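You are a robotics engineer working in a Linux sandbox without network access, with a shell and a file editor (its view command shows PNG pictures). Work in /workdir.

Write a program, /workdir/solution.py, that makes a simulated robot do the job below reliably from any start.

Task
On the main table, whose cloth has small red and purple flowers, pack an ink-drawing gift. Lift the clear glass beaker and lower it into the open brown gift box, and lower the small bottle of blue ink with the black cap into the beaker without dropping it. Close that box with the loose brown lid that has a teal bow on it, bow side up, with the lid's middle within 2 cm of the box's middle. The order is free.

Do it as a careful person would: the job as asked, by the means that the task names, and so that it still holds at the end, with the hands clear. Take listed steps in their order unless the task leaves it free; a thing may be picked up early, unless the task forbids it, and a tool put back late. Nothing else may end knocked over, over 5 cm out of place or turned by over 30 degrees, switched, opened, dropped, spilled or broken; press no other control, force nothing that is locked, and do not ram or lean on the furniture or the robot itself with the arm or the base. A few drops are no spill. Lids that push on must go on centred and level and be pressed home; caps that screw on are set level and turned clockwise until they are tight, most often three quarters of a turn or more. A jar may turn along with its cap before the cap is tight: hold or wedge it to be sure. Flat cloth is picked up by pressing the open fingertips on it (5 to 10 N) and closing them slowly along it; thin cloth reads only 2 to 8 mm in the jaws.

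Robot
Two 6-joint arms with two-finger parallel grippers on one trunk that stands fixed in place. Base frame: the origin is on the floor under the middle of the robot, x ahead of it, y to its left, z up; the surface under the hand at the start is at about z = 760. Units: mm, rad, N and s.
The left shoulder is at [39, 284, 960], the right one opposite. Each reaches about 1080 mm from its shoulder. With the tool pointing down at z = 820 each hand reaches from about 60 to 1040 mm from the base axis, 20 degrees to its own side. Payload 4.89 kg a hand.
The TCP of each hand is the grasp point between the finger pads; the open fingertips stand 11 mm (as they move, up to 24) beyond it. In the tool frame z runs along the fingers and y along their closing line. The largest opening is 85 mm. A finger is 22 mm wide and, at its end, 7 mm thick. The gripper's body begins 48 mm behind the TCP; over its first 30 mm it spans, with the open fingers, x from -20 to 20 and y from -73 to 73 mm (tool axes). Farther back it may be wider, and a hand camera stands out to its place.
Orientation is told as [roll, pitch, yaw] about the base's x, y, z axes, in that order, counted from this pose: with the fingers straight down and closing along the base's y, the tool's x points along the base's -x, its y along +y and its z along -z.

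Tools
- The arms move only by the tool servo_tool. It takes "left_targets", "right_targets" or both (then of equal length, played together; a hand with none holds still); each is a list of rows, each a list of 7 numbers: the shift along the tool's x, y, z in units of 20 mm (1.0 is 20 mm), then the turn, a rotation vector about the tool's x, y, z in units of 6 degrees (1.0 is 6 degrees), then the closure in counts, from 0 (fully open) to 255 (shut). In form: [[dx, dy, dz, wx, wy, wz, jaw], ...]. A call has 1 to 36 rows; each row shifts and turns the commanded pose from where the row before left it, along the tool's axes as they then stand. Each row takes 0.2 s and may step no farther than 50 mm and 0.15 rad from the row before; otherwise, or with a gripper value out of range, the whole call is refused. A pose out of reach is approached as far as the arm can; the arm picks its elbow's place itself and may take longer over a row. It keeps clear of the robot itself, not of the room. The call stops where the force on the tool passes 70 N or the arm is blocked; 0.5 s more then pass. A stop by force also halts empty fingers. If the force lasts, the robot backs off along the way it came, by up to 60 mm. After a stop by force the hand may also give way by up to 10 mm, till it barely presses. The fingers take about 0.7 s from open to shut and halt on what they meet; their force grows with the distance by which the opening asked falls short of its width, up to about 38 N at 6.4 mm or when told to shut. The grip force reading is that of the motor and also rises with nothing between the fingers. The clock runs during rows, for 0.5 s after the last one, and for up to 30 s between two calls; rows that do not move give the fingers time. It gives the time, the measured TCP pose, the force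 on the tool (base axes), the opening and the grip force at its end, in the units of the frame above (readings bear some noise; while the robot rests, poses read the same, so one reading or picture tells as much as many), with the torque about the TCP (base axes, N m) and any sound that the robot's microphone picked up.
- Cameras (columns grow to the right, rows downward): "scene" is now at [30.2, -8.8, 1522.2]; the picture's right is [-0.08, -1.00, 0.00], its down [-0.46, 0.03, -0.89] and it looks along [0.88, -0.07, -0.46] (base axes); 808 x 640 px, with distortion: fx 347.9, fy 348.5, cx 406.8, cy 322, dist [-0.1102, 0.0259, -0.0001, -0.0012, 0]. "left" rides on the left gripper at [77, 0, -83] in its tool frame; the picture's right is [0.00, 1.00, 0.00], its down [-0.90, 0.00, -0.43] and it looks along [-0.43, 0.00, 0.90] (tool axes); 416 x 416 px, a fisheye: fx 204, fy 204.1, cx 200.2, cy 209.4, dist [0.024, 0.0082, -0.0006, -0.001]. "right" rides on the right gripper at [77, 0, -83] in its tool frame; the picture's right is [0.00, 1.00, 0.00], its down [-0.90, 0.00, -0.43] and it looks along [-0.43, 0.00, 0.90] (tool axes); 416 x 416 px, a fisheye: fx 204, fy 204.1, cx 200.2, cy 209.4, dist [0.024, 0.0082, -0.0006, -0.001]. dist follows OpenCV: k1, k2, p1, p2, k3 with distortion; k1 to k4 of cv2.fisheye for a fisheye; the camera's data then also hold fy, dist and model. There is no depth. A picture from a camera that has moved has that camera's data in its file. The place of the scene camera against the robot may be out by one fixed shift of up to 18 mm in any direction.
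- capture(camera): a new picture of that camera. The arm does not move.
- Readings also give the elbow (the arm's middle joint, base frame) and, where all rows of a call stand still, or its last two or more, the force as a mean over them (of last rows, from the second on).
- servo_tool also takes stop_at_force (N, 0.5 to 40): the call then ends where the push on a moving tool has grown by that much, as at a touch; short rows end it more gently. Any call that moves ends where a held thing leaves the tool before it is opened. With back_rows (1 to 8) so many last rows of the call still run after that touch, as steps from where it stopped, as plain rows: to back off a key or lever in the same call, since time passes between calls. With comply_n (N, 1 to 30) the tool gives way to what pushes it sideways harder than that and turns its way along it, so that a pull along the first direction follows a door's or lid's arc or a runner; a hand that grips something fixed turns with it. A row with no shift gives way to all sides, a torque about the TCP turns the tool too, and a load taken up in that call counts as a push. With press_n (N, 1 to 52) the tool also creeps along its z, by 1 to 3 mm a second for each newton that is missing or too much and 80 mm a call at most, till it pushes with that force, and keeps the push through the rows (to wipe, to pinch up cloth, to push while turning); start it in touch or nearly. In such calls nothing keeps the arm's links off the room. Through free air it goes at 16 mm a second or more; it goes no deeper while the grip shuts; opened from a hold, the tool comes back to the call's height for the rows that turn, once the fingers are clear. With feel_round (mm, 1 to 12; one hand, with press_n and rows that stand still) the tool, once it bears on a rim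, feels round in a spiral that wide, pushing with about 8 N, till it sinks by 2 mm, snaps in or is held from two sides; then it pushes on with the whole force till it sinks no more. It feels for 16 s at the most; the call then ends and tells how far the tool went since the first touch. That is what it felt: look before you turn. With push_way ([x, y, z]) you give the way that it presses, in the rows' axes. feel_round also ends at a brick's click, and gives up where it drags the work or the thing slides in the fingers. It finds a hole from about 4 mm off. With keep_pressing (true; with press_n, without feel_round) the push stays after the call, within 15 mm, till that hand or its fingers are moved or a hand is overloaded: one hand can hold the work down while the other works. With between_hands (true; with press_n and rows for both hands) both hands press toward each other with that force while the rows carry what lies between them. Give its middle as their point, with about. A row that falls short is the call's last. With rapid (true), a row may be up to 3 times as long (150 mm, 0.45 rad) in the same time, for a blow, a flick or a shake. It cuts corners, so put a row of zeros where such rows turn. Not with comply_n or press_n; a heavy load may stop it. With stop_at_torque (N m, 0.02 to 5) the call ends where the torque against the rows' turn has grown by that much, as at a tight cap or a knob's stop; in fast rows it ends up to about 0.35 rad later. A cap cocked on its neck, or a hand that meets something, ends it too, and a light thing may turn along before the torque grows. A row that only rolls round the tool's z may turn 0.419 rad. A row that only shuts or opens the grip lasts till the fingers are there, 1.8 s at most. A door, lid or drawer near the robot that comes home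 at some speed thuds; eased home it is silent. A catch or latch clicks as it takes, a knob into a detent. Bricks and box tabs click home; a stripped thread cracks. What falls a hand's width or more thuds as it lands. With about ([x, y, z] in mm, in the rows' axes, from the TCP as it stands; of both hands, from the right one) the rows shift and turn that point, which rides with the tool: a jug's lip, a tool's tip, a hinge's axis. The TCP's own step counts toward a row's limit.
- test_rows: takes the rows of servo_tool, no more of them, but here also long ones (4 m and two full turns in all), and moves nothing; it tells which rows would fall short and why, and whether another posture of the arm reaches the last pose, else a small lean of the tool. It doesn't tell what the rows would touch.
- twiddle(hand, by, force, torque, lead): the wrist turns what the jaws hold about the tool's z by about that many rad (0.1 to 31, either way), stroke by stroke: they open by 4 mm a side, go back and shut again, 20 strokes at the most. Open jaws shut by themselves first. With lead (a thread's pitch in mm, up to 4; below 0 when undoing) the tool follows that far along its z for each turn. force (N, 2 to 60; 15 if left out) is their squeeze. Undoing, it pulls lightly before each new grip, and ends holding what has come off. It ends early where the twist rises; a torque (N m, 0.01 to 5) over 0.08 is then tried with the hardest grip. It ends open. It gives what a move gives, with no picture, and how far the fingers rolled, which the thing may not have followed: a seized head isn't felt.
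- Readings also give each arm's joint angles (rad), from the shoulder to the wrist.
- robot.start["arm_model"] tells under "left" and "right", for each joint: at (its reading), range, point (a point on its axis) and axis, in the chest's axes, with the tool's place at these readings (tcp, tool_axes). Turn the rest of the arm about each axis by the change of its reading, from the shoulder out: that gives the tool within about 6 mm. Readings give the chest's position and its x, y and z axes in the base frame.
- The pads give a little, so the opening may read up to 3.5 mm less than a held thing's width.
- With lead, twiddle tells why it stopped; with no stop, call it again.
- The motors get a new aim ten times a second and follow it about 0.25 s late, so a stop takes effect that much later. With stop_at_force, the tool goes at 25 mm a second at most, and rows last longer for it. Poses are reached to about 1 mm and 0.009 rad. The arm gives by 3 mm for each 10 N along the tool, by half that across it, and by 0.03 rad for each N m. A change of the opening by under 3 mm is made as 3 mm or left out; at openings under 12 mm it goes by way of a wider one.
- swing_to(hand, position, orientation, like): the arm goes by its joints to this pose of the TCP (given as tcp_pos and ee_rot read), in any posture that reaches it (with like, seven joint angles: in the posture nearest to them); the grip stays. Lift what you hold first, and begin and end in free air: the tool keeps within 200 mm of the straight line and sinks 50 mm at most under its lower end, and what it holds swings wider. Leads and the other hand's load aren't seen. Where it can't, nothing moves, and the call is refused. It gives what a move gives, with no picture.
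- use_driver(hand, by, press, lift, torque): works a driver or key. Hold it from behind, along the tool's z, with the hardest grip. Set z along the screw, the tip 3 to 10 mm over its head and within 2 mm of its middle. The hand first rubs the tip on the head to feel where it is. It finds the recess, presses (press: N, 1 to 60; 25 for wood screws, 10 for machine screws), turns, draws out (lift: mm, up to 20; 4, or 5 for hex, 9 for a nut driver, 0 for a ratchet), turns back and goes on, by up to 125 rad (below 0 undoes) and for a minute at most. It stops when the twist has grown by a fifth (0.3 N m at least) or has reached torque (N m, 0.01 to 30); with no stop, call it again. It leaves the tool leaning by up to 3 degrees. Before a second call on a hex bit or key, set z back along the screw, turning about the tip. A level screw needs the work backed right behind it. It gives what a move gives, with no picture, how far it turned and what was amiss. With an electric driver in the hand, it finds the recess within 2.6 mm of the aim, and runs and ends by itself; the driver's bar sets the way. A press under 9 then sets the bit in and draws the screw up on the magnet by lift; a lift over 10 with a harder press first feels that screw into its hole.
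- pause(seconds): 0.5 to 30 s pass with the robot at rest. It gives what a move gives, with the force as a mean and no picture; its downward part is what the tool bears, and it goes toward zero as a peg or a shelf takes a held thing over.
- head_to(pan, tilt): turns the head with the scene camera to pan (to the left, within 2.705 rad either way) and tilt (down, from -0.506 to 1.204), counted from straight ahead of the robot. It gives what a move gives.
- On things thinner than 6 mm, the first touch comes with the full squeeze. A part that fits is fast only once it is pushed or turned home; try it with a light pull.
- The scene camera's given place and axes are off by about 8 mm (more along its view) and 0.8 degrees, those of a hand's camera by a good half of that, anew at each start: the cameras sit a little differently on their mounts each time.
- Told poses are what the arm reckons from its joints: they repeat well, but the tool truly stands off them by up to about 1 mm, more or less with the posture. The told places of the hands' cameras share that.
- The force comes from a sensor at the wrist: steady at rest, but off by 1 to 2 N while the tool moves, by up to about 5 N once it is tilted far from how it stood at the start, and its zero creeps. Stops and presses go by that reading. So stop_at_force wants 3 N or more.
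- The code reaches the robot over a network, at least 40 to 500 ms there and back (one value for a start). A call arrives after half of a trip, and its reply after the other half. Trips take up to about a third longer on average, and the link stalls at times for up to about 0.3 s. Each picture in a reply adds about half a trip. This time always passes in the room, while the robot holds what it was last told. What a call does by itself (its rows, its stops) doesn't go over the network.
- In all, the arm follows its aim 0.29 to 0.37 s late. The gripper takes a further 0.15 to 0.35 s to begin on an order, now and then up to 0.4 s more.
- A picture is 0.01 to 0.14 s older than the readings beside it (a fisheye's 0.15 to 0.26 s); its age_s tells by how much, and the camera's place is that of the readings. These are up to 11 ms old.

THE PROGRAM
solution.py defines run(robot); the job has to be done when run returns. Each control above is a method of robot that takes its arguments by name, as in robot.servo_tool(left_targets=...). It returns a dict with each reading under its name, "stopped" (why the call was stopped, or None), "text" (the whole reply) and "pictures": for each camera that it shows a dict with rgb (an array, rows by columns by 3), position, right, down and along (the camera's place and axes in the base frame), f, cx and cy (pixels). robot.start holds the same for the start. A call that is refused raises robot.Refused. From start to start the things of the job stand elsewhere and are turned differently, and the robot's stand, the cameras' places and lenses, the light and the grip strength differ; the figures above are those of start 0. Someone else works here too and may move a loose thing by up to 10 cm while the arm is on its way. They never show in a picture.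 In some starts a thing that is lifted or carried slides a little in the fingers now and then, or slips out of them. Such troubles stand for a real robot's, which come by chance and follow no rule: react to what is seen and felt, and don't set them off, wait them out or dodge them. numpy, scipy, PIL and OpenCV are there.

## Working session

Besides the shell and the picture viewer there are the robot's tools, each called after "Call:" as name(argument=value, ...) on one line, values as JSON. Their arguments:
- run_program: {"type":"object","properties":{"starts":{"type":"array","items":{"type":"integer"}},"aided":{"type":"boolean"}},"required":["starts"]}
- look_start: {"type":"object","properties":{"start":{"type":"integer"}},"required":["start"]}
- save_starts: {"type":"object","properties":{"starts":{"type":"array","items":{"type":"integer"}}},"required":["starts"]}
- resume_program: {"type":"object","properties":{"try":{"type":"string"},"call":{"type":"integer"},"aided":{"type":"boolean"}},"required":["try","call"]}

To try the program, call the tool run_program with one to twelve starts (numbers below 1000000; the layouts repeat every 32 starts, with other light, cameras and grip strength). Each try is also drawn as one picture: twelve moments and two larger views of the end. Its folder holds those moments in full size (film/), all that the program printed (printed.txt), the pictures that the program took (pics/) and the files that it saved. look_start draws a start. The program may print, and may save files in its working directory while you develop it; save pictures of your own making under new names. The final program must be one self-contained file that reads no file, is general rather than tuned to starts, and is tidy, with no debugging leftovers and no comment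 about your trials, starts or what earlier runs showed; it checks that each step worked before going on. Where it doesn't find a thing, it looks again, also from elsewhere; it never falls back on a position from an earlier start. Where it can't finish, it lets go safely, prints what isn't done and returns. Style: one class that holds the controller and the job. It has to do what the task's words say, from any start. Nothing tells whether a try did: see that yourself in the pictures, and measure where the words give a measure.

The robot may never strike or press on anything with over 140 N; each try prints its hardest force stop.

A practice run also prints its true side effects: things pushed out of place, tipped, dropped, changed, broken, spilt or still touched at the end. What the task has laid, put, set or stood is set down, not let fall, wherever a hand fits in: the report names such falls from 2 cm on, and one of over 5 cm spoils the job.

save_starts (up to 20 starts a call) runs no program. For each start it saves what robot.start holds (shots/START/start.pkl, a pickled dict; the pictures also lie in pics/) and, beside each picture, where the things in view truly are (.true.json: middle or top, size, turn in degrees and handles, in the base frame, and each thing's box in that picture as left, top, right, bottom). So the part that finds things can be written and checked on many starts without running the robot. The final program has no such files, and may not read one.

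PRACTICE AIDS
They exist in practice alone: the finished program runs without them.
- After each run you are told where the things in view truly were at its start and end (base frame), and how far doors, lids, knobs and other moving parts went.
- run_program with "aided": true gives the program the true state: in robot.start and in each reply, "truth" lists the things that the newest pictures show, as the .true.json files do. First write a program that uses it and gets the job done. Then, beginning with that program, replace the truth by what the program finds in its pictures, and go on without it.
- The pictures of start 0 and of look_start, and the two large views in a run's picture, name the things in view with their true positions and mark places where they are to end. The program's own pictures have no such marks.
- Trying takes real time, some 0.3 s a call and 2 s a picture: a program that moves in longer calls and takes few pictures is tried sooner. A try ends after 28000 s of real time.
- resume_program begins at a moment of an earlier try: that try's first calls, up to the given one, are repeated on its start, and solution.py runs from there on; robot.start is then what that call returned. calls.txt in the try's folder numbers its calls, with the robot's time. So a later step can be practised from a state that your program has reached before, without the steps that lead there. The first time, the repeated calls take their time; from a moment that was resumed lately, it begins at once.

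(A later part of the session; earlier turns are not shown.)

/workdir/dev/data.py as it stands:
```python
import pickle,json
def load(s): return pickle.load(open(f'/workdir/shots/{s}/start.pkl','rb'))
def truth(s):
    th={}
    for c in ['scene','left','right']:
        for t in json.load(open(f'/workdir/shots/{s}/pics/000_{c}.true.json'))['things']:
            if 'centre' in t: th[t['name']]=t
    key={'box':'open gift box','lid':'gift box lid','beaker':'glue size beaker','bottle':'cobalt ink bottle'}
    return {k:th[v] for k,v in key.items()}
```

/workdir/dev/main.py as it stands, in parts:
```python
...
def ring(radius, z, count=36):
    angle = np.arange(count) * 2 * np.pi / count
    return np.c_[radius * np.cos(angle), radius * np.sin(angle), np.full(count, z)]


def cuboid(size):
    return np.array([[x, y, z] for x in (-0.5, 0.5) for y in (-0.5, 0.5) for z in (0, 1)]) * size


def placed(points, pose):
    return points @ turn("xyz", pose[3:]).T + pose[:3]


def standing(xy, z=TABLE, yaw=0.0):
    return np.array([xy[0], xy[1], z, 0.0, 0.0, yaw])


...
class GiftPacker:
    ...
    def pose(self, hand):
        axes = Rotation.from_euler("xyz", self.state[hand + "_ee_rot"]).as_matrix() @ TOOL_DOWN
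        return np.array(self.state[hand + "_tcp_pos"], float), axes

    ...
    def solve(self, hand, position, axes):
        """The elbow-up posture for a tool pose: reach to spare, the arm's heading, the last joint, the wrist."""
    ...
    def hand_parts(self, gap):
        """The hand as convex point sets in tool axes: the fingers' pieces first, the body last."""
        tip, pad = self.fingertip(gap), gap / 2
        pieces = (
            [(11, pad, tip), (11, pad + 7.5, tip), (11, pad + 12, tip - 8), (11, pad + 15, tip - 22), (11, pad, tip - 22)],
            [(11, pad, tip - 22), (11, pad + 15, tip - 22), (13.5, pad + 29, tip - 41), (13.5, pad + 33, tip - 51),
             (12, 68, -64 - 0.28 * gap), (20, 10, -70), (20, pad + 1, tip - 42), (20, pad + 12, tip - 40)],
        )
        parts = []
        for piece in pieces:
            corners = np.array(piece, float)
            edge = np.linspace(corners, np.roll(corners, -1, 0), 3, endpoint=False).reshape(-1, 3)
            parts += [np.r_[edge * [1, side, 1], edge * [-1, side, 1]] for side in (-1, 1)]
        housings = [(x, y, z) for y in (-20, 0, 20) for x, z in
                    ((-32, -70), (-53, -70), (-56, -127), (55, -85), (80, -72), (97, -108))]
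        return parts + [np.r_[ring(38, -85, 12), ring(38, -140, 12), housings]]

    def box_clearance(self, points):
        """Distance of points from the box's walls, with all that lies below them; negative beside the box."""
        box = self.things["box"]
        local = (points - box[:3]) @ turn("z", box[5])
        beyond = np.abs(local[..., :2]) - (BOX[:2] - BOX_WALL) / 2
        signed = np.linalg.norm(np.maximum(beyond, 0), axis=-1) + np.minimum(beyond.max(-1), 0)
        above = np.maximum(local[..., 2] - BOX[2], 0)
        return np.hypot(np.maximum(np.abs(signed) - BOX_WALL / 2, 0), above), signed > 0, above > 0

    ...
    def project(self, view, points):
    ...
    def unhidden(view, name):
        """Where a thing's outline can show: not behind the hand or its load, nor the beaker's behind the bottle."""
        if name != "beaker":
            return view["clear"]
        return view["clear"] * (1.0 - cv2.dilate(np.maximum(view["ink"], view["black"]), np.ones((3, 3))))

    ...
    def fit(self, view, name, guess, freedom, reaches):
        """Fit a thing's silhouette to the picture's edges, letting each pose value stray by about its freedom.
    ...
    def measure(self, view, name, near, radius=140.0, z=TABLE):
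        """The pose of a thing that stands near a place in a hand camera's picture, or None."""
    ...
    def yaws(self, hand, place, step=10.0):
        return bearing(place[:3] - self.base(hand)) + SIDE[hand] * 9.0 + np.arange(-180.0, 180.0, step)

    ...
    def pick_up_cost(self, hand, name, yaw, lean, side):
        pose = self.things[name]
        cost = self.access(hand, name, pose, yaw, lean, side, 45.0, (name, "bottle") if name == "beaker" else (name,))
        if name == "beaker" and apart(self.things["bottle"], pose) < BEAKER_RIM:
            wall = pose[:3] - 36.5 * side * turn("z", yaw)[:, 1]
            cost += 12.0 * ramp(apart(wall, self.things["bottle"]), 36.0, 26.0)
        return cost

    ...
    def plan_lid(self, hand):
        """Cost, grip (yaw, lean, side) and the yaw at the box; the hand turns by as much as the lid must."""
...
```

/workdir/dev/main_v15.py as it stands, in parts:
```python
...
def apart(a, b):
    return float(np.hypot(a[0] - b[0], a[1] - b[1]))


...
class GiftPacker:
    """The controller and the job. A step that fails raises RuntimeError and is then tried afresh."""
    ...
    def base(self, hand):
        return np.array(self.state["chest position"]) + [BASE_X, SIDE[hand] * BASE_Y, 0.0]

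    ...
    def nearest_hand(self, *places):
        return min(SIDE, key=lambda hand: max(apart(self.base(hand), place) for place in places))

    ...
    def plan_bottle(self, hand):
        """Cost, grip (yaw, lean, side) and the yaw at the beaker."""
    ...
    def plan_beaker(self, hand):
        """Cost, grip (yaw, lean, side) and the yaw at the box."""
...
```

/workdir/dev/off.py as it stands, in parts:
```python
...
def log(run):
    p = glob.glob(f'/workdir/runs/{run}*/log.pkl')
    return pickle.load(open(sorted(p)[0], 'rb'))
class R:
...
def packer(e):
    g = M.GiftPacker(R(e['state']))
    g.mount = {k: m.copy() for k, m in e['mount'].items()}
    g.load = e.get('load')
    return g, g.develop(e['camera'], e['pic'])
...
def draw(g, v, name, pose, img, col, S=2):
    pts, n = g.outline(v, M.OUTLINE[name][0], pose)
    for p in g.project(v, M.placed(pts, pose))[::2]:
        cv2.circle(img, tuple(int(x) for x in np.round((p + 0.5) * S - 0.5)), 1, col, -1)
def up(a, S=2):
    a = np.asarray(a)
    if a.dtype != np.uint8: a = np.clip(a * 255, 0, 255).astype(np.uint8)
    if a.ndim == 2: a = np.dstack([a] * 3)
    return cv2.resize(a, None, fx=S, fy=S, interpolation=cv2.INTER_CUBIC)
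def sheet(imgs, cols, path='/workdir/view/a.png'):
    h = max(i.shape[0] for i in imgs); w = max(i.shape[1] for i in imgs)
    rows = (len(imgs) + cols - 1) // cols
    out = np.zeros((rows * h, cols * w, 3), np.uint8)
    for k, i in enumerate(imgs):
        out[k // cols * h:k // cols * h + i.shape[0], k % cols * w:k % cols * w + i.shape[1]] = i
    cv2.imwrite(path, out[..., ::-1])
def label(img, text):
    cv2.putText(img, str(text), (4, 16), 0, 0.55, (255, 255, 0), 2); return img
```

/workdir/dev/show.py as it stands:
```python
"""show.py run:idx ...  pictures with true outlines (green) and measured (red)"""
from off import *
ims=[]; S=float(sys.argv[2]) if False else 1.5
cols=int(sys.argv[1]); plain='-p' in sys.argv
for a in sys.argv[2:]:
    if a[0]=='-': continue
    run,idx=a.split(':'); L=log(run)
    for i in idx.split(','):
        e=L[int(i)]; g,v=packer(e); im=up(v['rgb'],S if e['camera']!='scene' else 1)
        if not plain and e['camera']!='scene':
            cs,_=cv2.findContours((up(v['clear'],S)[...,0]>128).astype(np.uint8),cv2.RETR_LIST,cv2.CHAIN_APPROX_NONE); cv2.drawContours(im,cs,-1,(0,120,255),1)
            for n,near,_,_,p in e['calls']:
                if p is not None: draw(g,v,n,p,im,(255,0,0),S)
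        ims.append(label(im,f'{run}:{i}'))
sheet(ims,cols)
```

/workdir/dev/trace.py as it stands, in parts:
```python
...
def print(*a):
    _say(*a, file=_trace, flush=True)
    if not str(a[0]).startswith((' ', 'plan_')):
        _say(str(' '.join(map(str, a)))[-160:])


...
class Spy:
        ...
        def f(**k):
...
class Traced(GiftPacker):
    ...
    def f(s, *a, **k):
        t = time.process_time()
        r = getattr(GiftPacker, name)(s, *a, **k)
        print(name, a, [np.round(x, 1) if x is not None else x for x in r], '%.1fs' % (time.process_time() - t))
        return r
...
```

```bash
cd /workdir/dev && cat > t20.py <<'E'
from off import *
L=log('015_start2073')
e=L[21]; g,v=packer(e)
g.things['box']=M.standing([883.2,263.8],yaw=131.3)
pos,axes=g.pose('left')
print(pos,axes, e['state']['left_joint angles'])
for p in ([1061.7,219.7,826.4],[1061.7,219.7,806.]):
    p=np.array(p)
    parts=g.hand_parts(66.)
    for k,part in enumerate(parts):
        pts=part@axes.T+p
        d,o,a=g.box_clearance(pts); i=d.argmin(); print(k,d[i].round(1),o[i],a[i],part[i],pts[i])
    w=g.solve('left',p,axes)
    print(w['wrist'], g.box_clearance(w['wrist']), w['spare'], w['spin'])
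    # box corners in tool frame
    c=M.placed(M.cuboid(M.BOX)[1::2],g.things['box'])
    print('corners in tool', (c-p)@axes)
    s=np.linspace(c[[0,1,3,2]],c[[1,3,2,0]],30).reshape(-1,3); t=(s-p)@axes
    r=np.hypot(t[:,0],t[:,1]); i=r.argmin(); print('nearest to axis',t[i],r[i])
E
python3 t20.py; cat ../runs/015_start2073/calls.txt | sed -n 60,90p | cut -c1-200
```

```text
[1060.7  218.7  837.8] [[ 0.7 -0.4  0.5]
 [-0.4 -0.9 -0.3]
 [ 0.6  0.  -0.8]] [0.007, 1.316, 0.0, 0.464, 2.328, 1.319, 2.759]
0 94.0 True False [-11.  -33.   -4.4] [1066.   254.4  823.8]
1 83.8 True False [-11.   33.   -4.4] [1036.6  195.3  823.9]
2 44.4 True True [-20. -10. -70.] [1016.1  253.6  873. ]
3 37.8 True True [-20.  10. -70.] [1007.2  235.7  873. ]
4 11.5 True False [-53.  20. -70.] [978.3 238.9 854.4]
[[ 939.9  280.7 1026.4]
 [ 854.5  281.2  974.3]
 [ 855.4  415.2  974.3]] (array([158.4, 112.2, 125.1]), array([False, False,  True]), array([ True,  True,  True])) 21.494693064620265 158.00158598472072
corners in tool [[ -53.4   13.4  -86.7]
 [ -89.4  119.8 -111. ]
 [-160.4  -39.6 -159.7]
 [-196.5   66.8 -184.1]]
nearest to axis [-53.4  13.4 -86.7] 55.02099613753747
0 94.0 True False [-11.  -33.   -4.4] [1066.   254.4  803.4]
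1 83.8 True False [-11.   33.   -4.4] [1036.6  195.3  803.5]
2 44.1 True False [-20. -10. -70.] [1016.1  253.6  852.6]
3 37.5 True False [-20.  10. -70.] [1007.2  235.7  852.6]
4 11.5 True False [-53.  20. -70.] [978.3 238.9 834. ]
[[ 939.9  280.7 1006. ]
 [ 854.5  281.2  953.9]
 [ 855.4  415.2  953.9]] (array([138. ,  93.1, 108.3]), array([False, False,  True]), array([ True,  True,  True])) 21.598954650729866 158.00158598472072
corners in tool [[ -41.9   13.4 -103.5]
 [ -78.   119.9 -127.9]
 [-148.9  -39.6 -176.5]
 [-185.    66.9 -200.9]]
nearest to axis [ -41.9   13.4 -103.5] 43.98021651822762
60 131.1 s capture
61 139.2 s servo_tool
62 143.3 s servo_tool
63 143.3 s capture
64 144.5 s servo_tool
65 145.7 s servo_tool
66 146.9 s servo_tool
67 150.0 s servo_tool
68 152.7 s servo_tool
69 152.8 s capture
70 155.5 s servo_tool
71 155.5 s capture
72 158.9 s servo_tool
73 159.0 s capture
74 160.2 s servo_tool
75 161.3 s servo_tool
76 162.6 s servo_tool
77 165.7 s servo_tool
78 168.3 s servo_tool
79 168.4 s capture
80 171.1 s servo_tool
81 171.1 s capture
82 174.5 s servo_tool
83 174.6 s capture
84 175.8 s servo_tool
85 176.9 s servo_tool
86 178.1 s servo_tool
87 181.2 s servo_tool
88 183.9 s servo_tool
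89 183.9 s capture
90 186.5 s servo_tool
```

View /workdir/runs/015_start2073/film/09_184s.png

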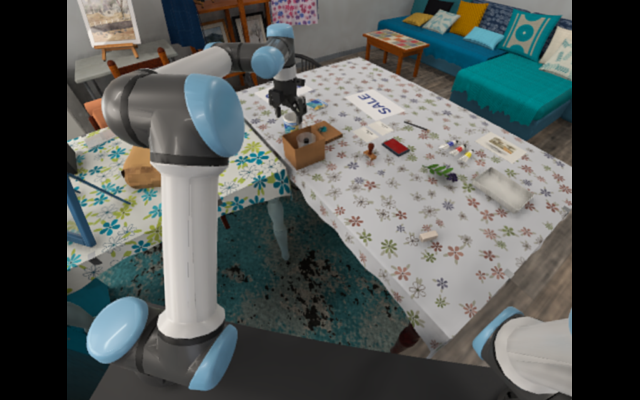

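```bash
cd /workdir/dev && cat t13.py; python3 - <<'E'
s=open('main.py').read()
old=s[s.index("        housings = [(x, y, z) for y in (-20, 0, 20)"):s.index("    def box_clearance")]
new='''        profiles = np.array([[(-32, -70), (-53, -70), (-56, -127)], [(55, -85), (80, -72), (97, -108)]], float)
        housings = [(x, y, z) for y in np.linspace(-20, 20, 5)
                    for x, z in np.linspace(profiles[:, :-1], profiles[:, 1:], 6).reshape(-1, 2)]
        return parts + [np.concatenate([housings] + [ring(38, z, 18) for z in np.linspace(-85, -157, 7)])]

'''
s=s.replace(old,new)
open('main.py','w').write(s)
E
cat > t21.py <<'E'
from off import *
import time
L=log('015_start2073')
e=L[20]; g,v=packer(e)
g.things['box']=M.standing([883.2,263.8],yaw=131.3)
g.things['lid']=M.standing([1067.7,215.7],yaw=46.5)
t=time.time();print(g.plan_lid('left'),time.time()-t)
for lean in (20,27,34,40,46,52):
    print(lean,[(int(y),round(g.pick_up_cost('left','lid',y,lean,0.0))) for y in g.yaws('left',g.things['lid'],5.0) if g.pick_up_cost('left','lid',y,lean,0.0)<np.inf])
E
python3 t21.py
```

```text
from off import *
import data, collections, time
rng=np.random.default_rng(0); bad=collections.defaultdict(list); n=0; leans=collections.defaultdict(list)
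for s in range(32):
    st=data.load(s); T=data.truth(s)
    g=M.GiftPacker(R(st))
    if len(T)<4: print(s,'missing',set(('box','lid','beaker','bottle'))-set(T)); continue
    base={k:M.standing(t['centre'],yaw=t['yaw']) for k,t in T.items() if k in M.OUTLINE}
    for name in base:
        for rep in range(2):
            th={k:p.copy() for k,p in base.items()}
            for _ in range(50):
                a=rng.uniform(0,2*np.pi); th[name][:2]=base[name][:2]+rng.uniform(60,100)*np.array([np.cos(a),np.sin(a)])
                rad=dict(box=75,lid=78,beaker=41,bottle=19)
                if all(M.apart(th[name],p)>rad[name]+rad[k]+15 for k,p in th.items() if k!=name): break
            g.things=th; n+=1
            if name in('bottle','beaker'):
                h=g.nearest_hand(th['bottle'],th['beaker']); r=g.plan_bottle(h)
                if r[0]==np.inf: bad['bottle plan/'+name].append((s,th['bottle'][:2].round(),th['beaker'][:2].round()))
            h=g.nearest_hand(th['box'])
            if name in('beaker','box'):
                g.things=dict(th,bottle=th['beaker']); r=g.plan_beaker(h)
                if r[0]==np.inf: bad['beaker plan/'+name].append((s,round(M.apart(th['beaker'],g.base(h))),round(M.apart(th['box'],g.base(h)))))
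                else: leans['beaker'].append(r[1][1])
            if name in('lid','box'):
                g.things={k:th[k] for k in('lid','box')}; r=g.plan_lid(h)
                if r[0]==np.inf: bad['lid plan/'+name].append((s,round(M.apart(th['lid'],g.base(h))),round(M.apart(th['box'],g.base(h))),round(M.apart(th['box'],th['lid']))))
print(n//4,'per thing')
for k,v in bad.items(): print(k,len(v),v)
print(collections.Counter(leans['beaker']))
(np.float64(39.08657709988038), (np.float64(-221.55071188154284), 40.0, 0.0), np.float64(-136.75071188154283)) 0.12229275703430176
20 []
27 []
34 [(-172, 32), (-167, 27), (-162, 25), (137, 25), (142, 30)]
40 [(127, 29), (132, 21), (137, 20)]
46 []
52 []
```

```bash
cd /workdir/dev && cat > t22.py <<'E'
from off import *
import data, collections, time, importlib.util
spec = importlib.util.spec_from_file_location('old', '/workdir/dev/main_v15.py'); O = importlib.util.module_from_spec(spec); spec.loader.exec_module(O)
for s in range(32):
    st=data.load(s); T=data.truth(s)
    if len(T)<4: print(s,'missing',set(('box','lid','beaker','bottle'))-set(T)); continue
    out=[]
    for K in (O,M):
        g=K.GiftPacker(R(st))
        th={k:M.standing(t['centre'],yaw=t['yaw']) for k,t in T.items() if k in M.OUTLINE}
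        g.things=th; t0=time.process_time()
        h=g.nearest_hand(th['bottle'],th['beaker']); a=g.plan_bottle(h)
        h=g.nearest_hand(th['box']); g.things=dict(th,bottle=th['beaker']); b=g.plan_beaker(h)
        g.things={k:th[k] for k in('lid','box')}; c=g.plan_lid(h)
        out.append(' '.join('%5.1f/%2d'%(r[0],r[1][1]) if r[0]<np.inf else '  inf   ' for r in (a,b,c))+' %.1fs'%(time.process_time()-t0))
    print('%2d'%s,'%4d'%M.apart(th['box'],g.base(h)),' | '.join(out))
E
python3 t22.py
```

```text
 0  942   0.2/ 0  22.5/20  10.5/20 1.2s |   0.2/ 0  22.5/20  10.5/20 1.7s
 1  785   0.1/ 0  18.4/12   0.0/ 0 1.2s |   0.1/ 0  18.4/12   0.0/ 0 2.1s
 2  942   0.3/ 0  22.5/20  10.5/20 1.1s |   0.3/ 0  22.5/20  10.5/20 1.5s
 3  898   0.2/ 0  12.5/ 0   6.8/12 0.6s |   0.2/ 0  12.5/ 0   6.8/12 1.0s
 4  942   0.2/ 0  22.5/20  10.4/20 0.9s |   0.2/ 0  22.5/20  10.4/20 1.5s
 5 1041   0.1/ 0  56.2/40  21.2/46 0.7s |   0.1/ 0  56.2/40  21.2/46 0.9s
 6  916   0.3/ 0  18.5/12   7.2/12 0.9s |   0.3/ 0  18.5/12   7.2/12 1.5s
 7  797   0.4/ 0  10.9/ 0   0.6/ 0 1.5s |   0.4/ 0  10.9/ 0   0.6/ 0 2.5s
 8  864   0.2/ 0   9.6/ 0   1.1/ 0 1.1s |   0.2/ 0   9.6/ 0   1.1/ 0 1.3s
 9  991   0.0/ 0  31.5/34  15.0/27 0.8s |   0.0/ 0  31.5/34  15.0/27 1.4s
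10  936   0.3/ 0  19.7/12  10.3/20 1.2s |   0.3/ 0  19.7/12  10.3/20 1.4s
11 1049   0.5/ 0  63.8/40  23.6/52 0.6s |   0.5/ 0  63.8/40  23.6/52 1.0s
12  854   0.4/ 0  13.2/ 0   0.1/ 0 0.8s |   0.4/ 0  13.2/ 0   0.1/ 0 1.4s
13  985   0.2/ 0  27.5/27  13.6/27 0.9s |   0.2/ 0  27.5/27  13.6/27 1.6s
14  787   0.2/ 0   9.4/ 0   1.3/ 0 0.6s |   0.2/ 0   9.4/ 0   1.3/ 0 1.0s
15  568   0.1/ 0  10.6/ 0   0.0/ 0 0.9s |   0.1/ 0  10.6/ 0   0.0/ 0 1.5s
16  819   0.3/ 0  24.4/20   1.0/ 0 1.9s |   0.3/ 0  24.4/20   1.0/ 0 2.9s
17  912   0.1/ 0  17.5/12   9.1/12 1.0s |   0.1/ 0  17.5/12   9.1/12 1.7s
18  968   0.2/ 0  42.0/34  11.7/20 1.1s |   0.2/ 0  42.0/34  11.7/20 1.7s
19 1018   0.2/ 0  48.2/34  16.9/34 0.7s |   0.2/ 0  48.2/34  16.9/34 1.2s
20  770   0.3/ 0  10.2/ 0   0.1/ 0 0.9s |   0.3/ 0  10.2/ 0   0.1/ 0 1.5s
21  889   0.1/ 0  10.4/ 0   6.5/12 0.8s |   0.1/ 0  10.4/ 0   6.5/12 1.3s
22  773   0.3/ 0   9.8/ 0   0.1/ 0 0.6s |   0.3/ 0   9.8/ 0   0.1/ 0 1.1s
23  887   0.3/ 0  10.0/ 0   6.7/12 0.8s |   0.3/ 0  10.0/ 0   6.7/12 1.4s
24 1056   0.0/ 0  76.6/46  26.0/52 0.6s |   0.0/ 0  76.6/46  26.0/52 0.9s
25  839   0.2/ 0  10.1/ 0  29.9/34 1.0s |   0.2/ 0  10.1/ 0  29.9/34 1.5s
26 1035   9.0/ 0  72.3/40  20.7/40 0.5s |   9.0/ 0  72.3/40  20.7/40 0.9s
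27  902   0.2/ 0  20.3/12   6.8/12 1.1s |   0.2/ 0  20.3/12   6.8/12 1.9s
28  747   0.2/ 0   8.9/ 0   0.2/ 0 0.6s |   0.2/ 0   8.9/ 0   0.2/ 0 1.1s
29  760   0.2/ 0  18.7/12   0.3/ 0 1.4s |   0.2/ 0  18.7/12   0.3/ 0 2.3s
30  942   0.3/ 0  22.5/20  10.4/20 0.9s |   0.3/ 0  22.5/20  10.4/20 1.5s
31  868   1.4/ 0  10.0/ 0   1.1/ 0 0.9s |   1.4/ 0  10.0/ 0   1.1/ 0 1.4s
```

```bash
cd /workdir && grep -v "^    t=" runs/015_start2072/trace.txt | cut -c1-190 | sed -n 14,110p
```

```text
  load bottle [ 516.3 -170.1  783.8   -0.5    0.1   -0.1] -> [ 506.9 -165.6  756.9   -1.2   -3.4   -0.1] support 0.64 3 
  pic 7
  load bottle [ 620.3 -113.8  862.    -0.8   -3.4   -0.1] -> [ 630.5 -120.6  885.9   -1.6   -2.4   -0.1] support 0.97 3 
  measure beaker [ 620.8 -114.8    0. ] sup [0.85, 0.54, 0.93] 
  pic 8
  measure beaker [ 620.4 -114.9    0. ] sup [1.0] 
  measure bottle [ 620.1 -113.7    0. ] sup [1.0] 
  pic 9
  pic 10
  pic 11
  mount left [ 0.01 -6.27 -1.12 -0.38  0.14  0.34]
  pic 12
  measure box [1061.8   81.2  154. ] sup [0.0, 0.99] 
  pic 13
  measure beaker [ 623.2 -113.3    0. ] sup [1.0] 
  measure bottle [ 622.8 -112.4    0. ] sup [1.0] 
plan_beaker ('left',) [np.float64(75.8), array([105.6,  46. ,  -1. ]), np.float64(130.3)] 0.9s
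  pic 14
  measure beaker [ 624.7 -113.7    0. ] sup [0.86] 
  pic 15
  load beaker [ 625.2 -113.6  784.8    0.3   -0.3    0. ] -> [ 625.2 -113.6  784.8    0.3   -0.3    0. ] support 0.45 3 
  pic 16
  load beaker [1067.9   90.5  882.     0.4   -0.2   25.1] -> [1069.3   89.9  883.     0.4   -0.2   25.1] support 0.53 3 
  measure box None sup [0.58, 0.58] 
  pic 17
  load beaker [899.5 312.6 942.4   0.4  -0.1  25. ] -> [898.2 313.8 948.6   0.4  -0.1  25. ] support 0.61 3 
  measure box [1064.9   81.4  153.3] sup [0.88] 
Trouble: the beaker, as it is held, does not fit into the box
  pic 18
  measure box [1062.1   81.2  154.1] sup [0.99] 
  measure rim None sup [0.0, 0.0] 
  pic 19
  measure beaker [ 622.5 -115.4   -0.2] sup [1.0] 
  measure bottle [ 622.6 -114.    -0.2] sup [1.0] 
  pic 20
  measure box [1062.1   81.4  154. ] sup [0.99] 
  pic 21
  measure beaker [ 625.4 -114.1   -0.2] sup [1.0] 
  measure bottle [ 625.3 -113.1   -0.2] sup [1.0] 
plan_beaker ('left',) [np.float64(75.9), array([115.6,  46. ,  -1. ]), np.float64(130.3)] 0.9s
  pic 22
  measure beaker [ 626.8 -114.2   -0.2] sup [0.83, 0.5, 0.55, 0.36, 0.48, 0.83] 
  pic 23
  load beaker [ 626.1 -114.5  785.7   -0.1    0.3    0.3] -> [ 626.3 -112.7  794.4   -0.1    0.3    0.3] support 0.61 3 
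Trouble: the beaker, as it is held, does not fit into the box
  pic 24
  measure box [1062.    81.2  154. ] sup [0.99] 
  measure rim None sup [0.0, 0.0] 
  pic 25
  measure beaker [ 624.9 -116.6    0.3] sup [1.0] 
  measure bottle [ 624.9 -115.2    0.3] sup [1.0] 
  pic 26
  measure box [1061.9   81.3  154. ] sup [0.99] 
  pic 27
  measure beaker [ 628.1 -115.1    0.3] sup [1.0] 
  measure bottle [ 628.  -114.2    0.3] sup [1.0] 
plan_beaker ('left',) [np.float64(75.6), array([115.7,  46. ,  -1. ]), np.float64(130.3)] 0.8s
  pic 28
  measure beaker [ 629.6 -115.4    0.3] sup [0.89] 
  pic 29
  load beaker [ 630.  -115.   784.8    0.5    0.     0.3] -> [ 629.8 -113.7  792.5    0.5    0.     0.3] support 0.55 3 
Trouble: the beaker, as it is held, does not fit into the box
  pic 30
  measure box [1061.8   81.3  154. ] sup [0.99] 
  measure rim None sup [0.0, 0.11] 
  pic 31
  measure beaker [ 627.5 -117.1    0.2] sup [1.0] 
  measure bottle [ 628.1 -115.5    0.2] sup [1.0] 
  pic 32
  measure box [1061.7   81.7  154. ] sup [0.99] 
  pic 33
  measure beaker [ 630.9 -115.8    0.2] sup [1.0] 
  measure bottle [ 631.3 -114.7    0.2] sup [1.0] 
plan_beaker ('left',) [np.float64(75.5), array([115.8,  46. ,  -1. ]), np.float64(130.3)] 0.8s
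  pic 34
  measure beaker [ 632.3 -116.     0.2] sup [0.92] 
  pic 35
  load beaker [ 632.2 -115.9  785.2    0.3    0.3   -0.4] -> [ 632.7 -115.4  789.7    0.3    0.3   -0.4] support 0.56 3 
  pic 36
  load beaker [1066.7   93.1  883.1    0.4   -0.1   14.3] -> [1066.7   93.1  883.1    0.4   -0.1   14.3] support 0.50 3 
  measure box None sup [0.64, 0.44] 
  pic 37
  load beaker [897.3 316.6 943.8   0.5   0.2  14.5] -> [897.3 316.2 944.2   0.5   0.2  14.5] support 0.52 3 
  measure box [1064.6   81.5  153.3] sup [0.84, 0.84, 0.84, 0.84] 
  pic 38
  measure box [1062.1   81.3  154. ] sup [0.99] 
  measure rim [1071.3   91.3    0. ] sup [0.16, 1.0] 
  pic 39
  measure lid None sup [0.99, 0.99] 
  pic 40
  measure lid [821.2 -56.8  44.7] sup [0.0, 0.99] 
plan_lid ('left',) [np.float64(25.2), array([216.,  52.,   0.]), np.float64(145.3)] 0.0s
  pic 41
  measure lid [820.7 -56.7  44.8] sup [0.97] 
  pic 42
  load lid [821.1 -56.6 785.    0.    0.   44.8] -> [821.5 -57.1 784.9   0.1  -0.3  44.8] support 1.01 1 
  pic 43
```

```bash
cd /workdir/dev && python3 show.py 3 015_start2072:6,7,15,16,17,23; grep -h "load " ../runs/015*/trace.txt | awk '{print $2, $(NF-1), $NF}' | sort | awk '{k=$1; a[k]=a[k]" "$2"/"$3} END{for(k in a) print k, a[k]}'
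```

```text
lid  0.72/1 0.87/1 0.94/1 0.94/1 0.95/1 0.95/1 0.96/1 0.98/1 0.99/1 1.00/1 1.00/1 1.00/1 1.00/1 1.00/1 1.00/1 1.00/1 1.00/1 1.00/1 1.00/1 1.00/1 1.00/1 1.00/1 1.00/1 1.01/1 1.01/1 1.01/1 1.01/1 1.01/1 1.01/1 1.01/1 1.01/1 1.01/1 1.01/1 1.01/1 1.01/1 1.02/1
beaker  0.25/3 0.45/3 0.48/3 0.50/3 0.52/3 0.53/3 0.55/3 0.56/3 0.61/3 0.61/3 0.61/3 0.62/3 0.66/1 0.66/2 0.70/1 0.70/1 0.74/1 0.75/1 0.76/1 0.76/1 0.76/1 0.78/1 0.84/1 0.87/1 0.95/1 0.97/1
bottle  0.64/3 0.67/3 0.89/1 0.89/1 0.91/1 0.92/1 0.92/1 0.94/2 0.95/1 0.97/1 0.97/3 0.99/1 1.01/1 1.02/1 1.02/1 1.03/1 1.03/1 1.04/1 1.04/1 1.06/1
```

View /workdir/view/a.png

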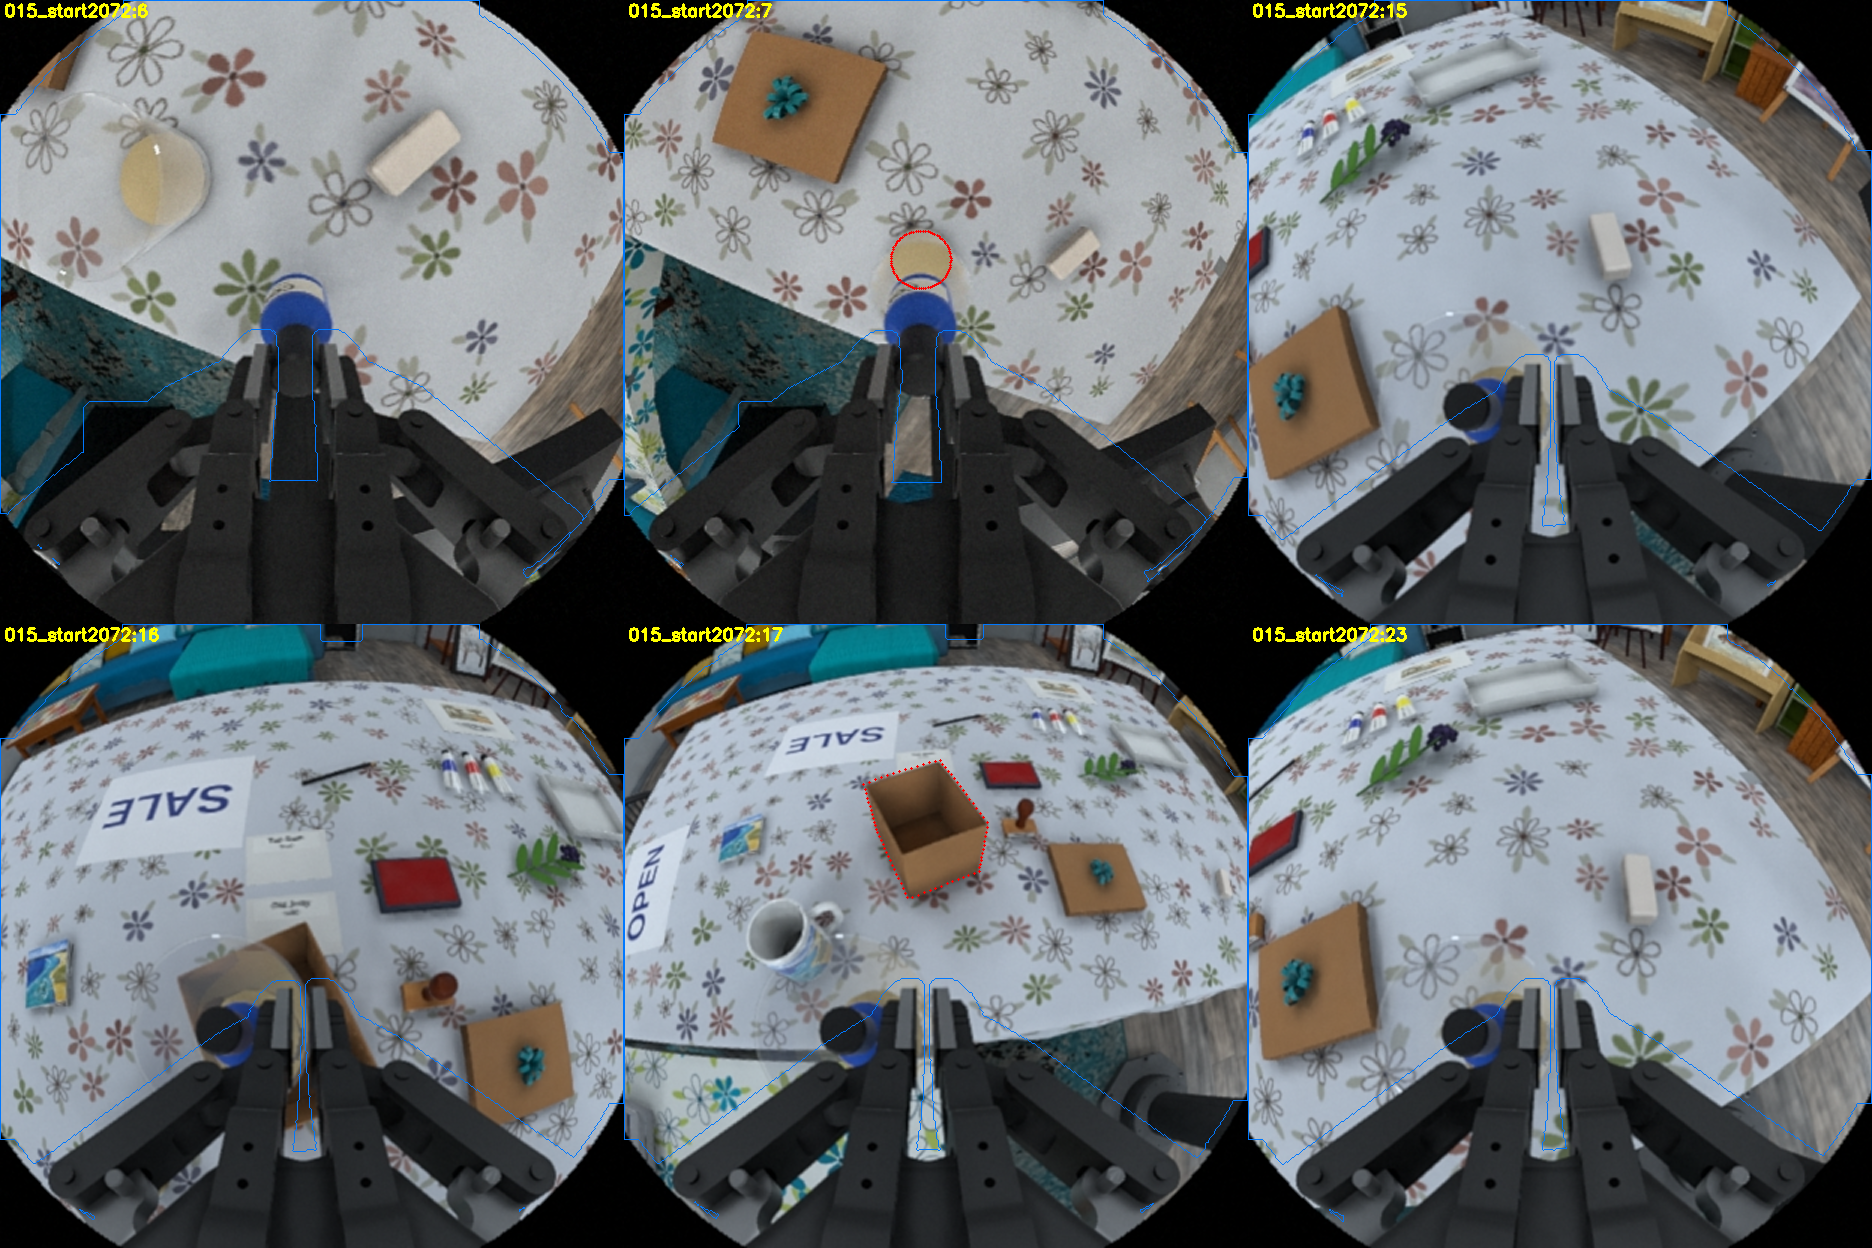

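```bash
cd /workdir && grep -v "^    t=" runs/015_start2051/trace.txt | cut -c1-190 | sed -n 18,60p
```

```text
  pic 8
  measure beaker [ 782.2 -134.1    0. ] sup [1.0] 
  measure bottle [ 782.9 -134.3    0. ] sup [1.0] 
  pic 9
  pic 10
  pic 11
  mount left [ 1.87  5.02  0.52  0.14 -0.19  0.09]
  pic 12
  measure box [935.  211.2 134.4] sup [0.0, 1.0] 
  pic 13
  measure beaker [ 784.6 -134.8    0. ] sup [1.0] 
  measure bottle [ 785.4 -134.7    0. ] sup [1.0] 
plan_beaker ('left',) [np.float64(12.3), array([71.5,  0. , -1. ]), np.float64(65.6)] 0.7s
  pic 14
  measure beaker [ 792.2 -104.7    0. ] sup [0.75, 0.75, 0.8, 0.21, 0.13, 0.17] 
  pic 15
  measure beaker [ 784.4 -135.1    0. ] sup [0.15, 0.92] 
  measure bottle [ 785.4 -134.9    0. ] sup [0.92] 
plan_beaker ('left',) [np.float64(11.8), array([71.5,  0. , -1. ]), np.float64(65.6)] 0.6s
  pic 16
  measure beaker [ 792.3 -103.9    0. ] sup [0.72, 0.72, 0.77, 0.19, 0.14, 0.16] 
  pic 17
  measure beaker [ 784.  -135.1    0. ] sup [0.18, 0.87] 
  measure bottle [ 785.  -134.9    0. ] sup [0.92] 
plan_beaker ('left',) [np.float64(11.8), array([71.5,  0. , -1. ]), np.float64(65.6)] 0.8s
  pic 18
  measure beaker [ 792.4 -103.9    0. ] sup [0.72, 0.72, 0.75, 0.15, 0.13, 0.22] 
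  pic 19
  measure beaker [ 784.1 -135.3    0. ] sup [0.2, 0.85, 0.32, 0.31, 0.32, 0.32] 
  measure bottle [ 785.2 -135.     0. ] sup [0.91] 
plan_beaker ('left',) [np.float64(11.8), array([71.5,  0. , -1. ]), np.float64(65.6)] 0.6s
  pic 20
  measure beaker [ 793.1 -104.     0. ] sup [0.71, 0.71, 0.73, 0.19, 0.13, 0.19] 
Trouble: the beaker was never where it had just been seen
  pic 21
  measure box [934.8 211.1 134.3] sup [1.0] 
  measure rim None sup [0.0] 
  pic 22
  measure beaker [ 781.8 -134.6    0. ] sup [0.18, 0.97] 
  measure bottle [ 782.6 -134.2    0. ] sup [0.93] 
  pic 23
  measure box [934.9 211.2 134.3] sup [1.0] 
  pic 24
```

```bash
cd /workdir/dev && cat > t23.py <<'E'
from off import *
L=log('015_start2051'); ims=[]
for i in (14,15,20):
    e=L[i]; g,v=packer(e); S=5
    n,near,a,k,p=e['calls'][0]
    c=g.project(v,np.array([[784.6,-134.8,764.]]))[0].astype(int); 
    im=up(v['rgb'],S); draw(g,v,n,p,im,(255,0,0),S); draw(g,v,n,M.standing([784.6,-134.8]),im,(0,255,0),S)
    sl=np.s_[(c[1]-55)*S:(c[1]+55)*S,(c[0]-60)*S:(c[0]+60)*S]
    ims+= [label(im[sl].copy(),i)]
    ims.append(up(v['beige']*g.unhidden(v,'beaker'),S)[sl])
sheet(ims[::2]+ims[1::2],3)
E
python3 t23.py
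```

```text
(no output)
```

View /workdir/view/a.png

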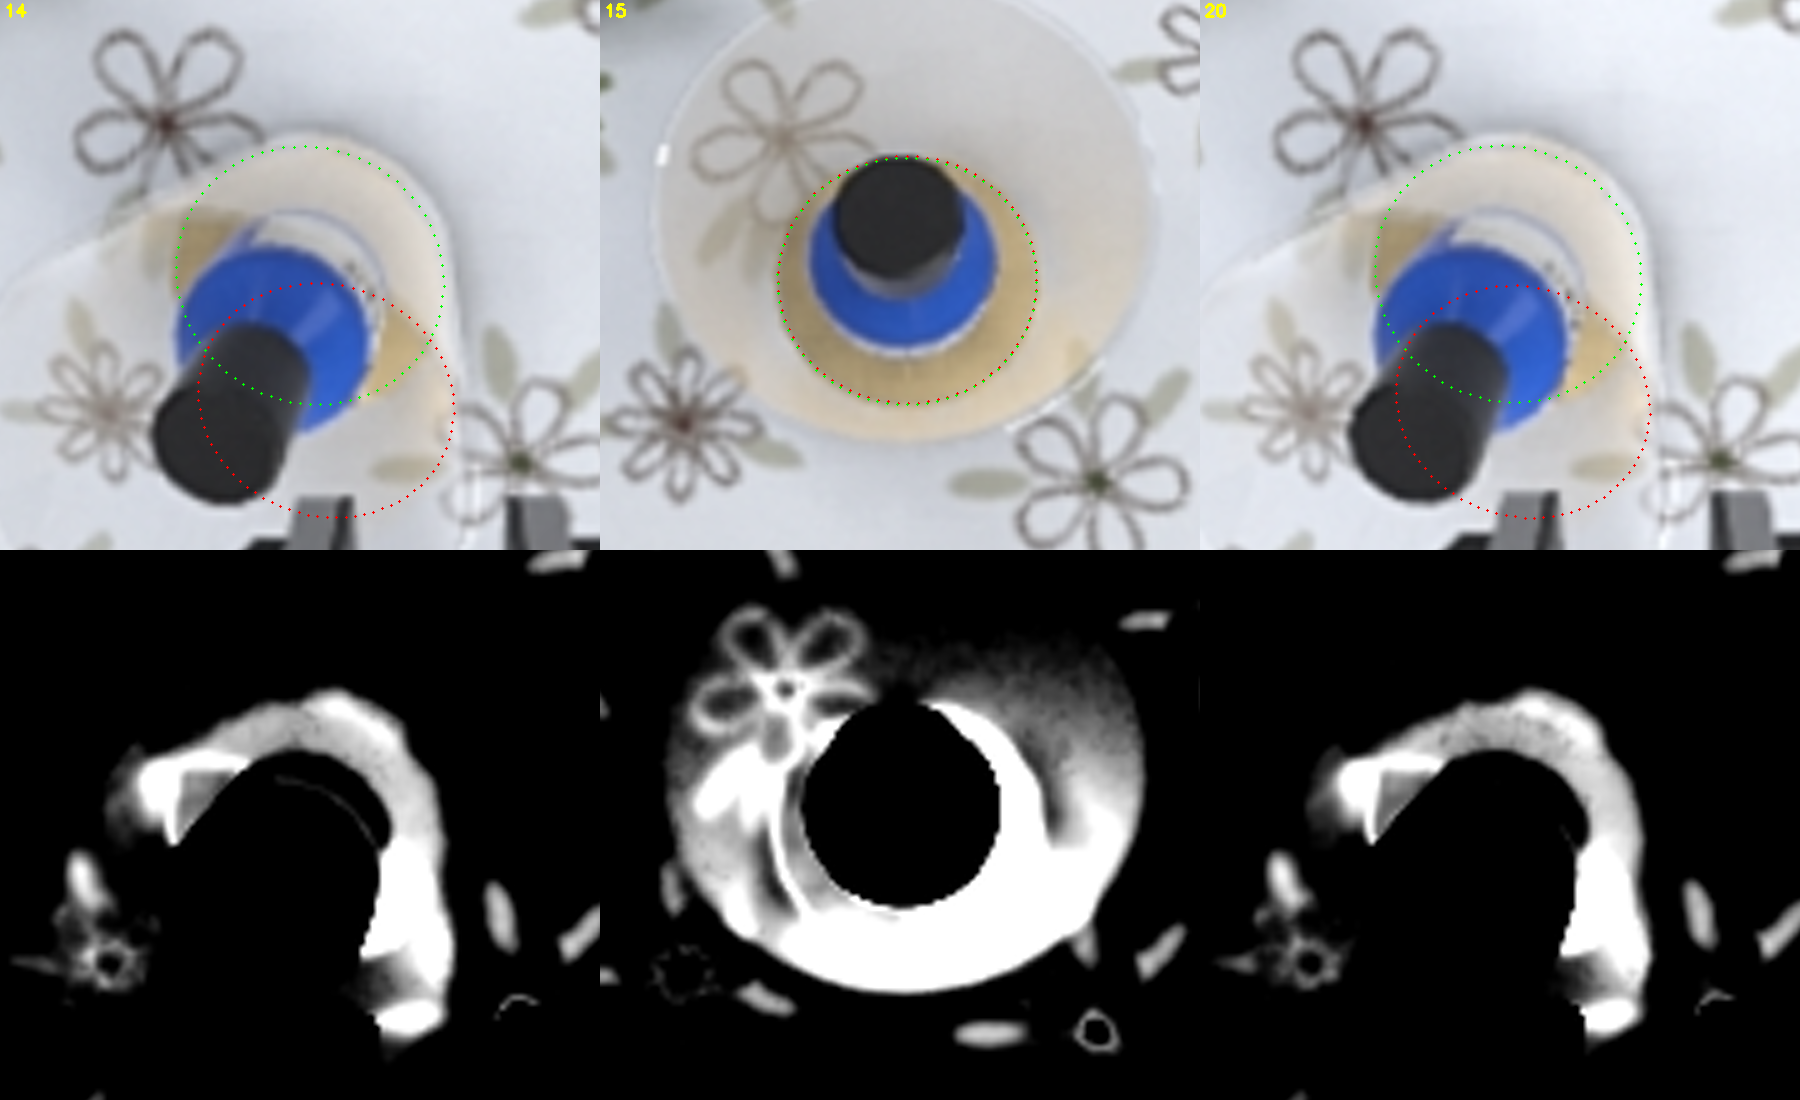

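```bash
cd /workdir/dev && cat > t24.py <<'E'
from off import *
import os
for p in sorted(glob.glob('/workdir/runs/01[0-5]*/log.pkl')):
    run=p.split('/')[-2]; L=pickle.load(open(p,'rb')); last=None
    for i,e in enumerate(L):
        d={c[0]:c for c in e['calls']}
        if 'beaker' in d and 'bottle' in d and d['beaker'][4] is not None and d['bottle'][4] is not None: last=(d['beaker'][4],d['bottle'][4])
        if e['camera']=='scene': continue
        if 'beaker' in d and abs(e['state'][e['camera']+'_finger_gap']-18)<2.5 and not e['load'] and last:
            g,v=packer(e); near=d['beaker'][1]
            p1,s1=g.fit(v,'beaker',M.standing(near),[20,20,0,0,0,0],(6.,3.,2.))
            sups=[]; f=g.fit
            def spy(*a):
                r=f(*a); sups.append(round(r[1],2)); return r
            g.fit=spy
            b=g.measure(v,'bottle',last[1],z=last[1][2])
            w=None if b is None else last[0][:2]+b[:2]-last[1][:2]
            t=e['truth'].get('beaker'); ref=np.array(t['centre'][:2]) if t else last[0][:2]
            lean=np.degrees(np.arccos(-g.pose(e['camera'])[1][2,2]))
            print(run[:3],run[9:].ljust(5),'%2d'%i,'lean %2d'%lean,'T' if t else '-','above',last[0][:2]-ref,'disc',p1[:2]-ref,'%.2f'%s1,'bottle',None if w is None else w-ref,sups)
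E
python3 t24.py
```

```text
010 1     14 lean 12 T above [-1.5  0.3] disc [-1.4  0.3] 0.82 bottle [-1.9  0.2] [np.float64(0.96)]
010 15    11 lean  2 T above [ 1.4 -0.6] disc [-1.4 -1.1] 0.71 bottle [ 0.8 -1. ] [np.float64(1.0)]
010 28    11 lean  2 T above [-0.2  0.1] disc [-0.5  0.3] 0.76 bottle [-0.6 -0.1] [np.float64(1.01)]
010 4     14 lean 20 T above [-1.1  0.2] disc [-1.3  1. ] 0.82 bottle [-1.9  0.3] [np.float64(1.07)]
010 5     15 lean 40 T above [-0.2 -1.3] disc [ 0.9 -2. ] 0.75 bottle None [0.0, 0.0]
010 6     14 lean 12 T above [ 0.3 -0.5] disc [0.7 0.1] 0.79 bottle [ 0.1 -0.1] [np.float64(0.97)]
010 7     14 lean  3 T above [-1.4  0.5] disc [-1.2 -0.3] 0.80 bottle [-1.5 -0.2] [np.float64(0.94)]
010 8     14 lean  3 T above [-0.3  2. ] disc [-1.2  1.1] 0.63 bottle [-0.6  1.7] [np.float64(1.0)]
011 41    14 lean 33 T above [ 0.3 -0.9] disc [ 0.7 -0.5] 1.00 bottle None [np.float64(0.38), np.float64(0.38)]
011 42    14 lean 12 T above [-0.2 -1.3] disc [-1.2 -1.7] 0.71 bottle [-1.  -0.8] [np.float64(1.0)]
011 44    14 lean  2 T above [-1.1  0.4] disc [-1.1 -0.4] 0.80 bottle [-1.2 -0.5] [np.float64(1.01)]
011 45    14 lean 27 T above [0.3 0.8] disc [-0.2  2.1] 0.90 bottle [-0.5  1.8] [np.float64(0.84), np.float64(0.84)]
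011 46    14 lean  3 T above [ 1.3 -0.7] disc [ 1.5 -0.5] 0.57 bottle [ 1.6 -0.8] [np.float64(1.02)]
011 48    14 lean 20 T above [-1.6  0.3] disc [-1.6  0.4] 0.98 bottle [-1.2  1.3] [np.float64(1.01)]
011 49    14 lean 12 T above [0.6 0. ] disc [ 1.2 -0.1] 0.68 bottle [1.1 0.3] [np.float64(0.87)]
011 50    14 lean 27 T above [-0.6 -2.2] disc [-0.6 -1.5] 0.90 bottle [-1.3 -1.3] [np.float64(0.81), np.float64(0.8), np.float64(0.8), np.float64(0.72)]
011 51    14 lean 39 T above [-0.8 -1.1] disc [-0.5 -0.8] 1.00 bottle None [0.0, 0.0]
011 52    14 lean  2 T above [-0.   0.3] disc [-0.   0.1] 0.68 bottle [0.1 0.5] [np.float64(1.0)]
011 53    14 lean  3 T above [-0.1 -0.4] disc [-1.4 -2.6] 0.78 bottle [-0.2 -0.2] [np.float64(1.01)]
011 54    14 lean  2 T above [-2.1  0.1] disc [-1.9 -0.1] 0.87 bottle [-1.8 -0.3] [np.float64(1.01)]
012 23    18 lean  2 T above [-1.1  1.4] disc [-1.9  0.8] 0.64 bottle [-1.1  1.8] [np.float64(1.02)]
012 24    18 lean 52 T above [-0.8  0.4] disc [-0.4  0.5] 0.88 bottle None [0.0, 0.0]
012 24    26 lean 52 T above [-1.2  0.1] disc [-0.3  0.6] 0.83 bottle None [0.0, 0.0]
012 24    34 lean 51 T above [-0.5  0.4] disc [-0.1  0.6] 0.89 bottle None [0.0, 0.0]
012 24    42 lean 52 T above [-0.6  0.9] disc [-0.4  1. ] 0.89 bottle None [0.0, 0.0]
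012 25    14 lean  2 T above [-0.4 -0.4] disc [-1.2  0. ] 0.80 bottle [-0.7  0.4] [np.float64(1.0)]
012 25    19 lean  3 T above [-0.9 -0.9] disc [-0.6 -0.2] 0.91 bottle [-1.  -0.2] [np.float64(1.01)]
012 26    14 lean 39 T above [1.5 0.4] disc [0.2 0.6] 0.94 bottle None [0.0, 0.0]
012 27    14 lean 12 T above [ 1.6 -0.3] disc [ 1.8 -0.8] 0.78 bottle [ 1.3 -0.3] [np.float64(0.99)]
012 29    14 lean 12 T above [-1.  -0.4] disc [-2.5 -2.3] 0.79 bottle [-1.8 -0.8] [np.float64(0.94)]
015 2048  14 lean 19 - above [0. 0.] disc [0.1 0.6] 0.91 bottle [-0.9 -0.2] [np.float64(1.02)]
015 2051  14 lean  3 - above [0. 0.] disc [0.2 0.2] 0.75 bottle [0.2 0.2] [np.float64(1.0)]
015 2051  16 lean  2 - above [0. 0.] disc [0.4 1.1] 0.72 bottle [0.3 0.6] [np.float64(1.01)]
015 2051  18 lean  2 - above [0. 0.] disc [0.4 0.6] 0.72 bottle [0.5 0.5] [np.float64(1.01)]
015 2051  20 lean  3 - above [0. 0.] disc [0.5 1.1] 0.71 bottle [0.3 0.6] [np.float64(1.01)]
015 2051  25 lean  3 - above [0. 0.] disc [-0.2 -0. ] 0.74 bottle [-0.2  0.2] [np.float64(1.0)]
015 2053  14 lean 40 - above [0. 0.] disc [0.4 0.1] 0.84 bottle None [0.0, 0.0]
015 2054  14 lean 12 - above [0. 0.] disc [-0.8 -1.4] 0.83 bottle [-0.3 -0.5] [np.float64(0.91)]
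015 2059  14 lean 39 - above [0. 0.] disc [ 0.1 -0.1] 0.97 bottle None [0.0, 0.0]
015 2072  14 lean 45 - above [0. 0.] disc [ 1.5 -0.4] 0.86 bottle None [0.0, 0.0]
015 2072  22 lean 46 - above [0. 0.] disc [ 1.3 -0.1] 0.83 bottle None [0.0, 0.0]
015 2072  28 lean 45 - above [0. 0.] disc [ 1.5 -0.3] 0.89 bottle None [0.0, 0.0]
015 2072  34 lean 45 - above [0. 0.] disc [ 1.4 -0.2] 0.92 bottle None [0.0, 0.0]
015 2073  14 lean  3 - above [0. 0.] disc [ 0.3 -0.5] 0.72 bottle [0.2 0.2] [np.float64(1.01)]
015 2074  14 lean 40 - above [0. 0.] disc [-1.4  0.1] 0.88 bottle None [0.0, 0.0]
015 2078  14 lean 12 - above [0. 0.] disc [0.1 0.7] 0.78 bottle [-0.3 -0.1] [np.float64(0.99)]
015 2079  14 lean  3 - above [0. 0.] disc [0.  0.7] 0.78 bottle [-0.   0.7] [np.float64(0.99)]
```

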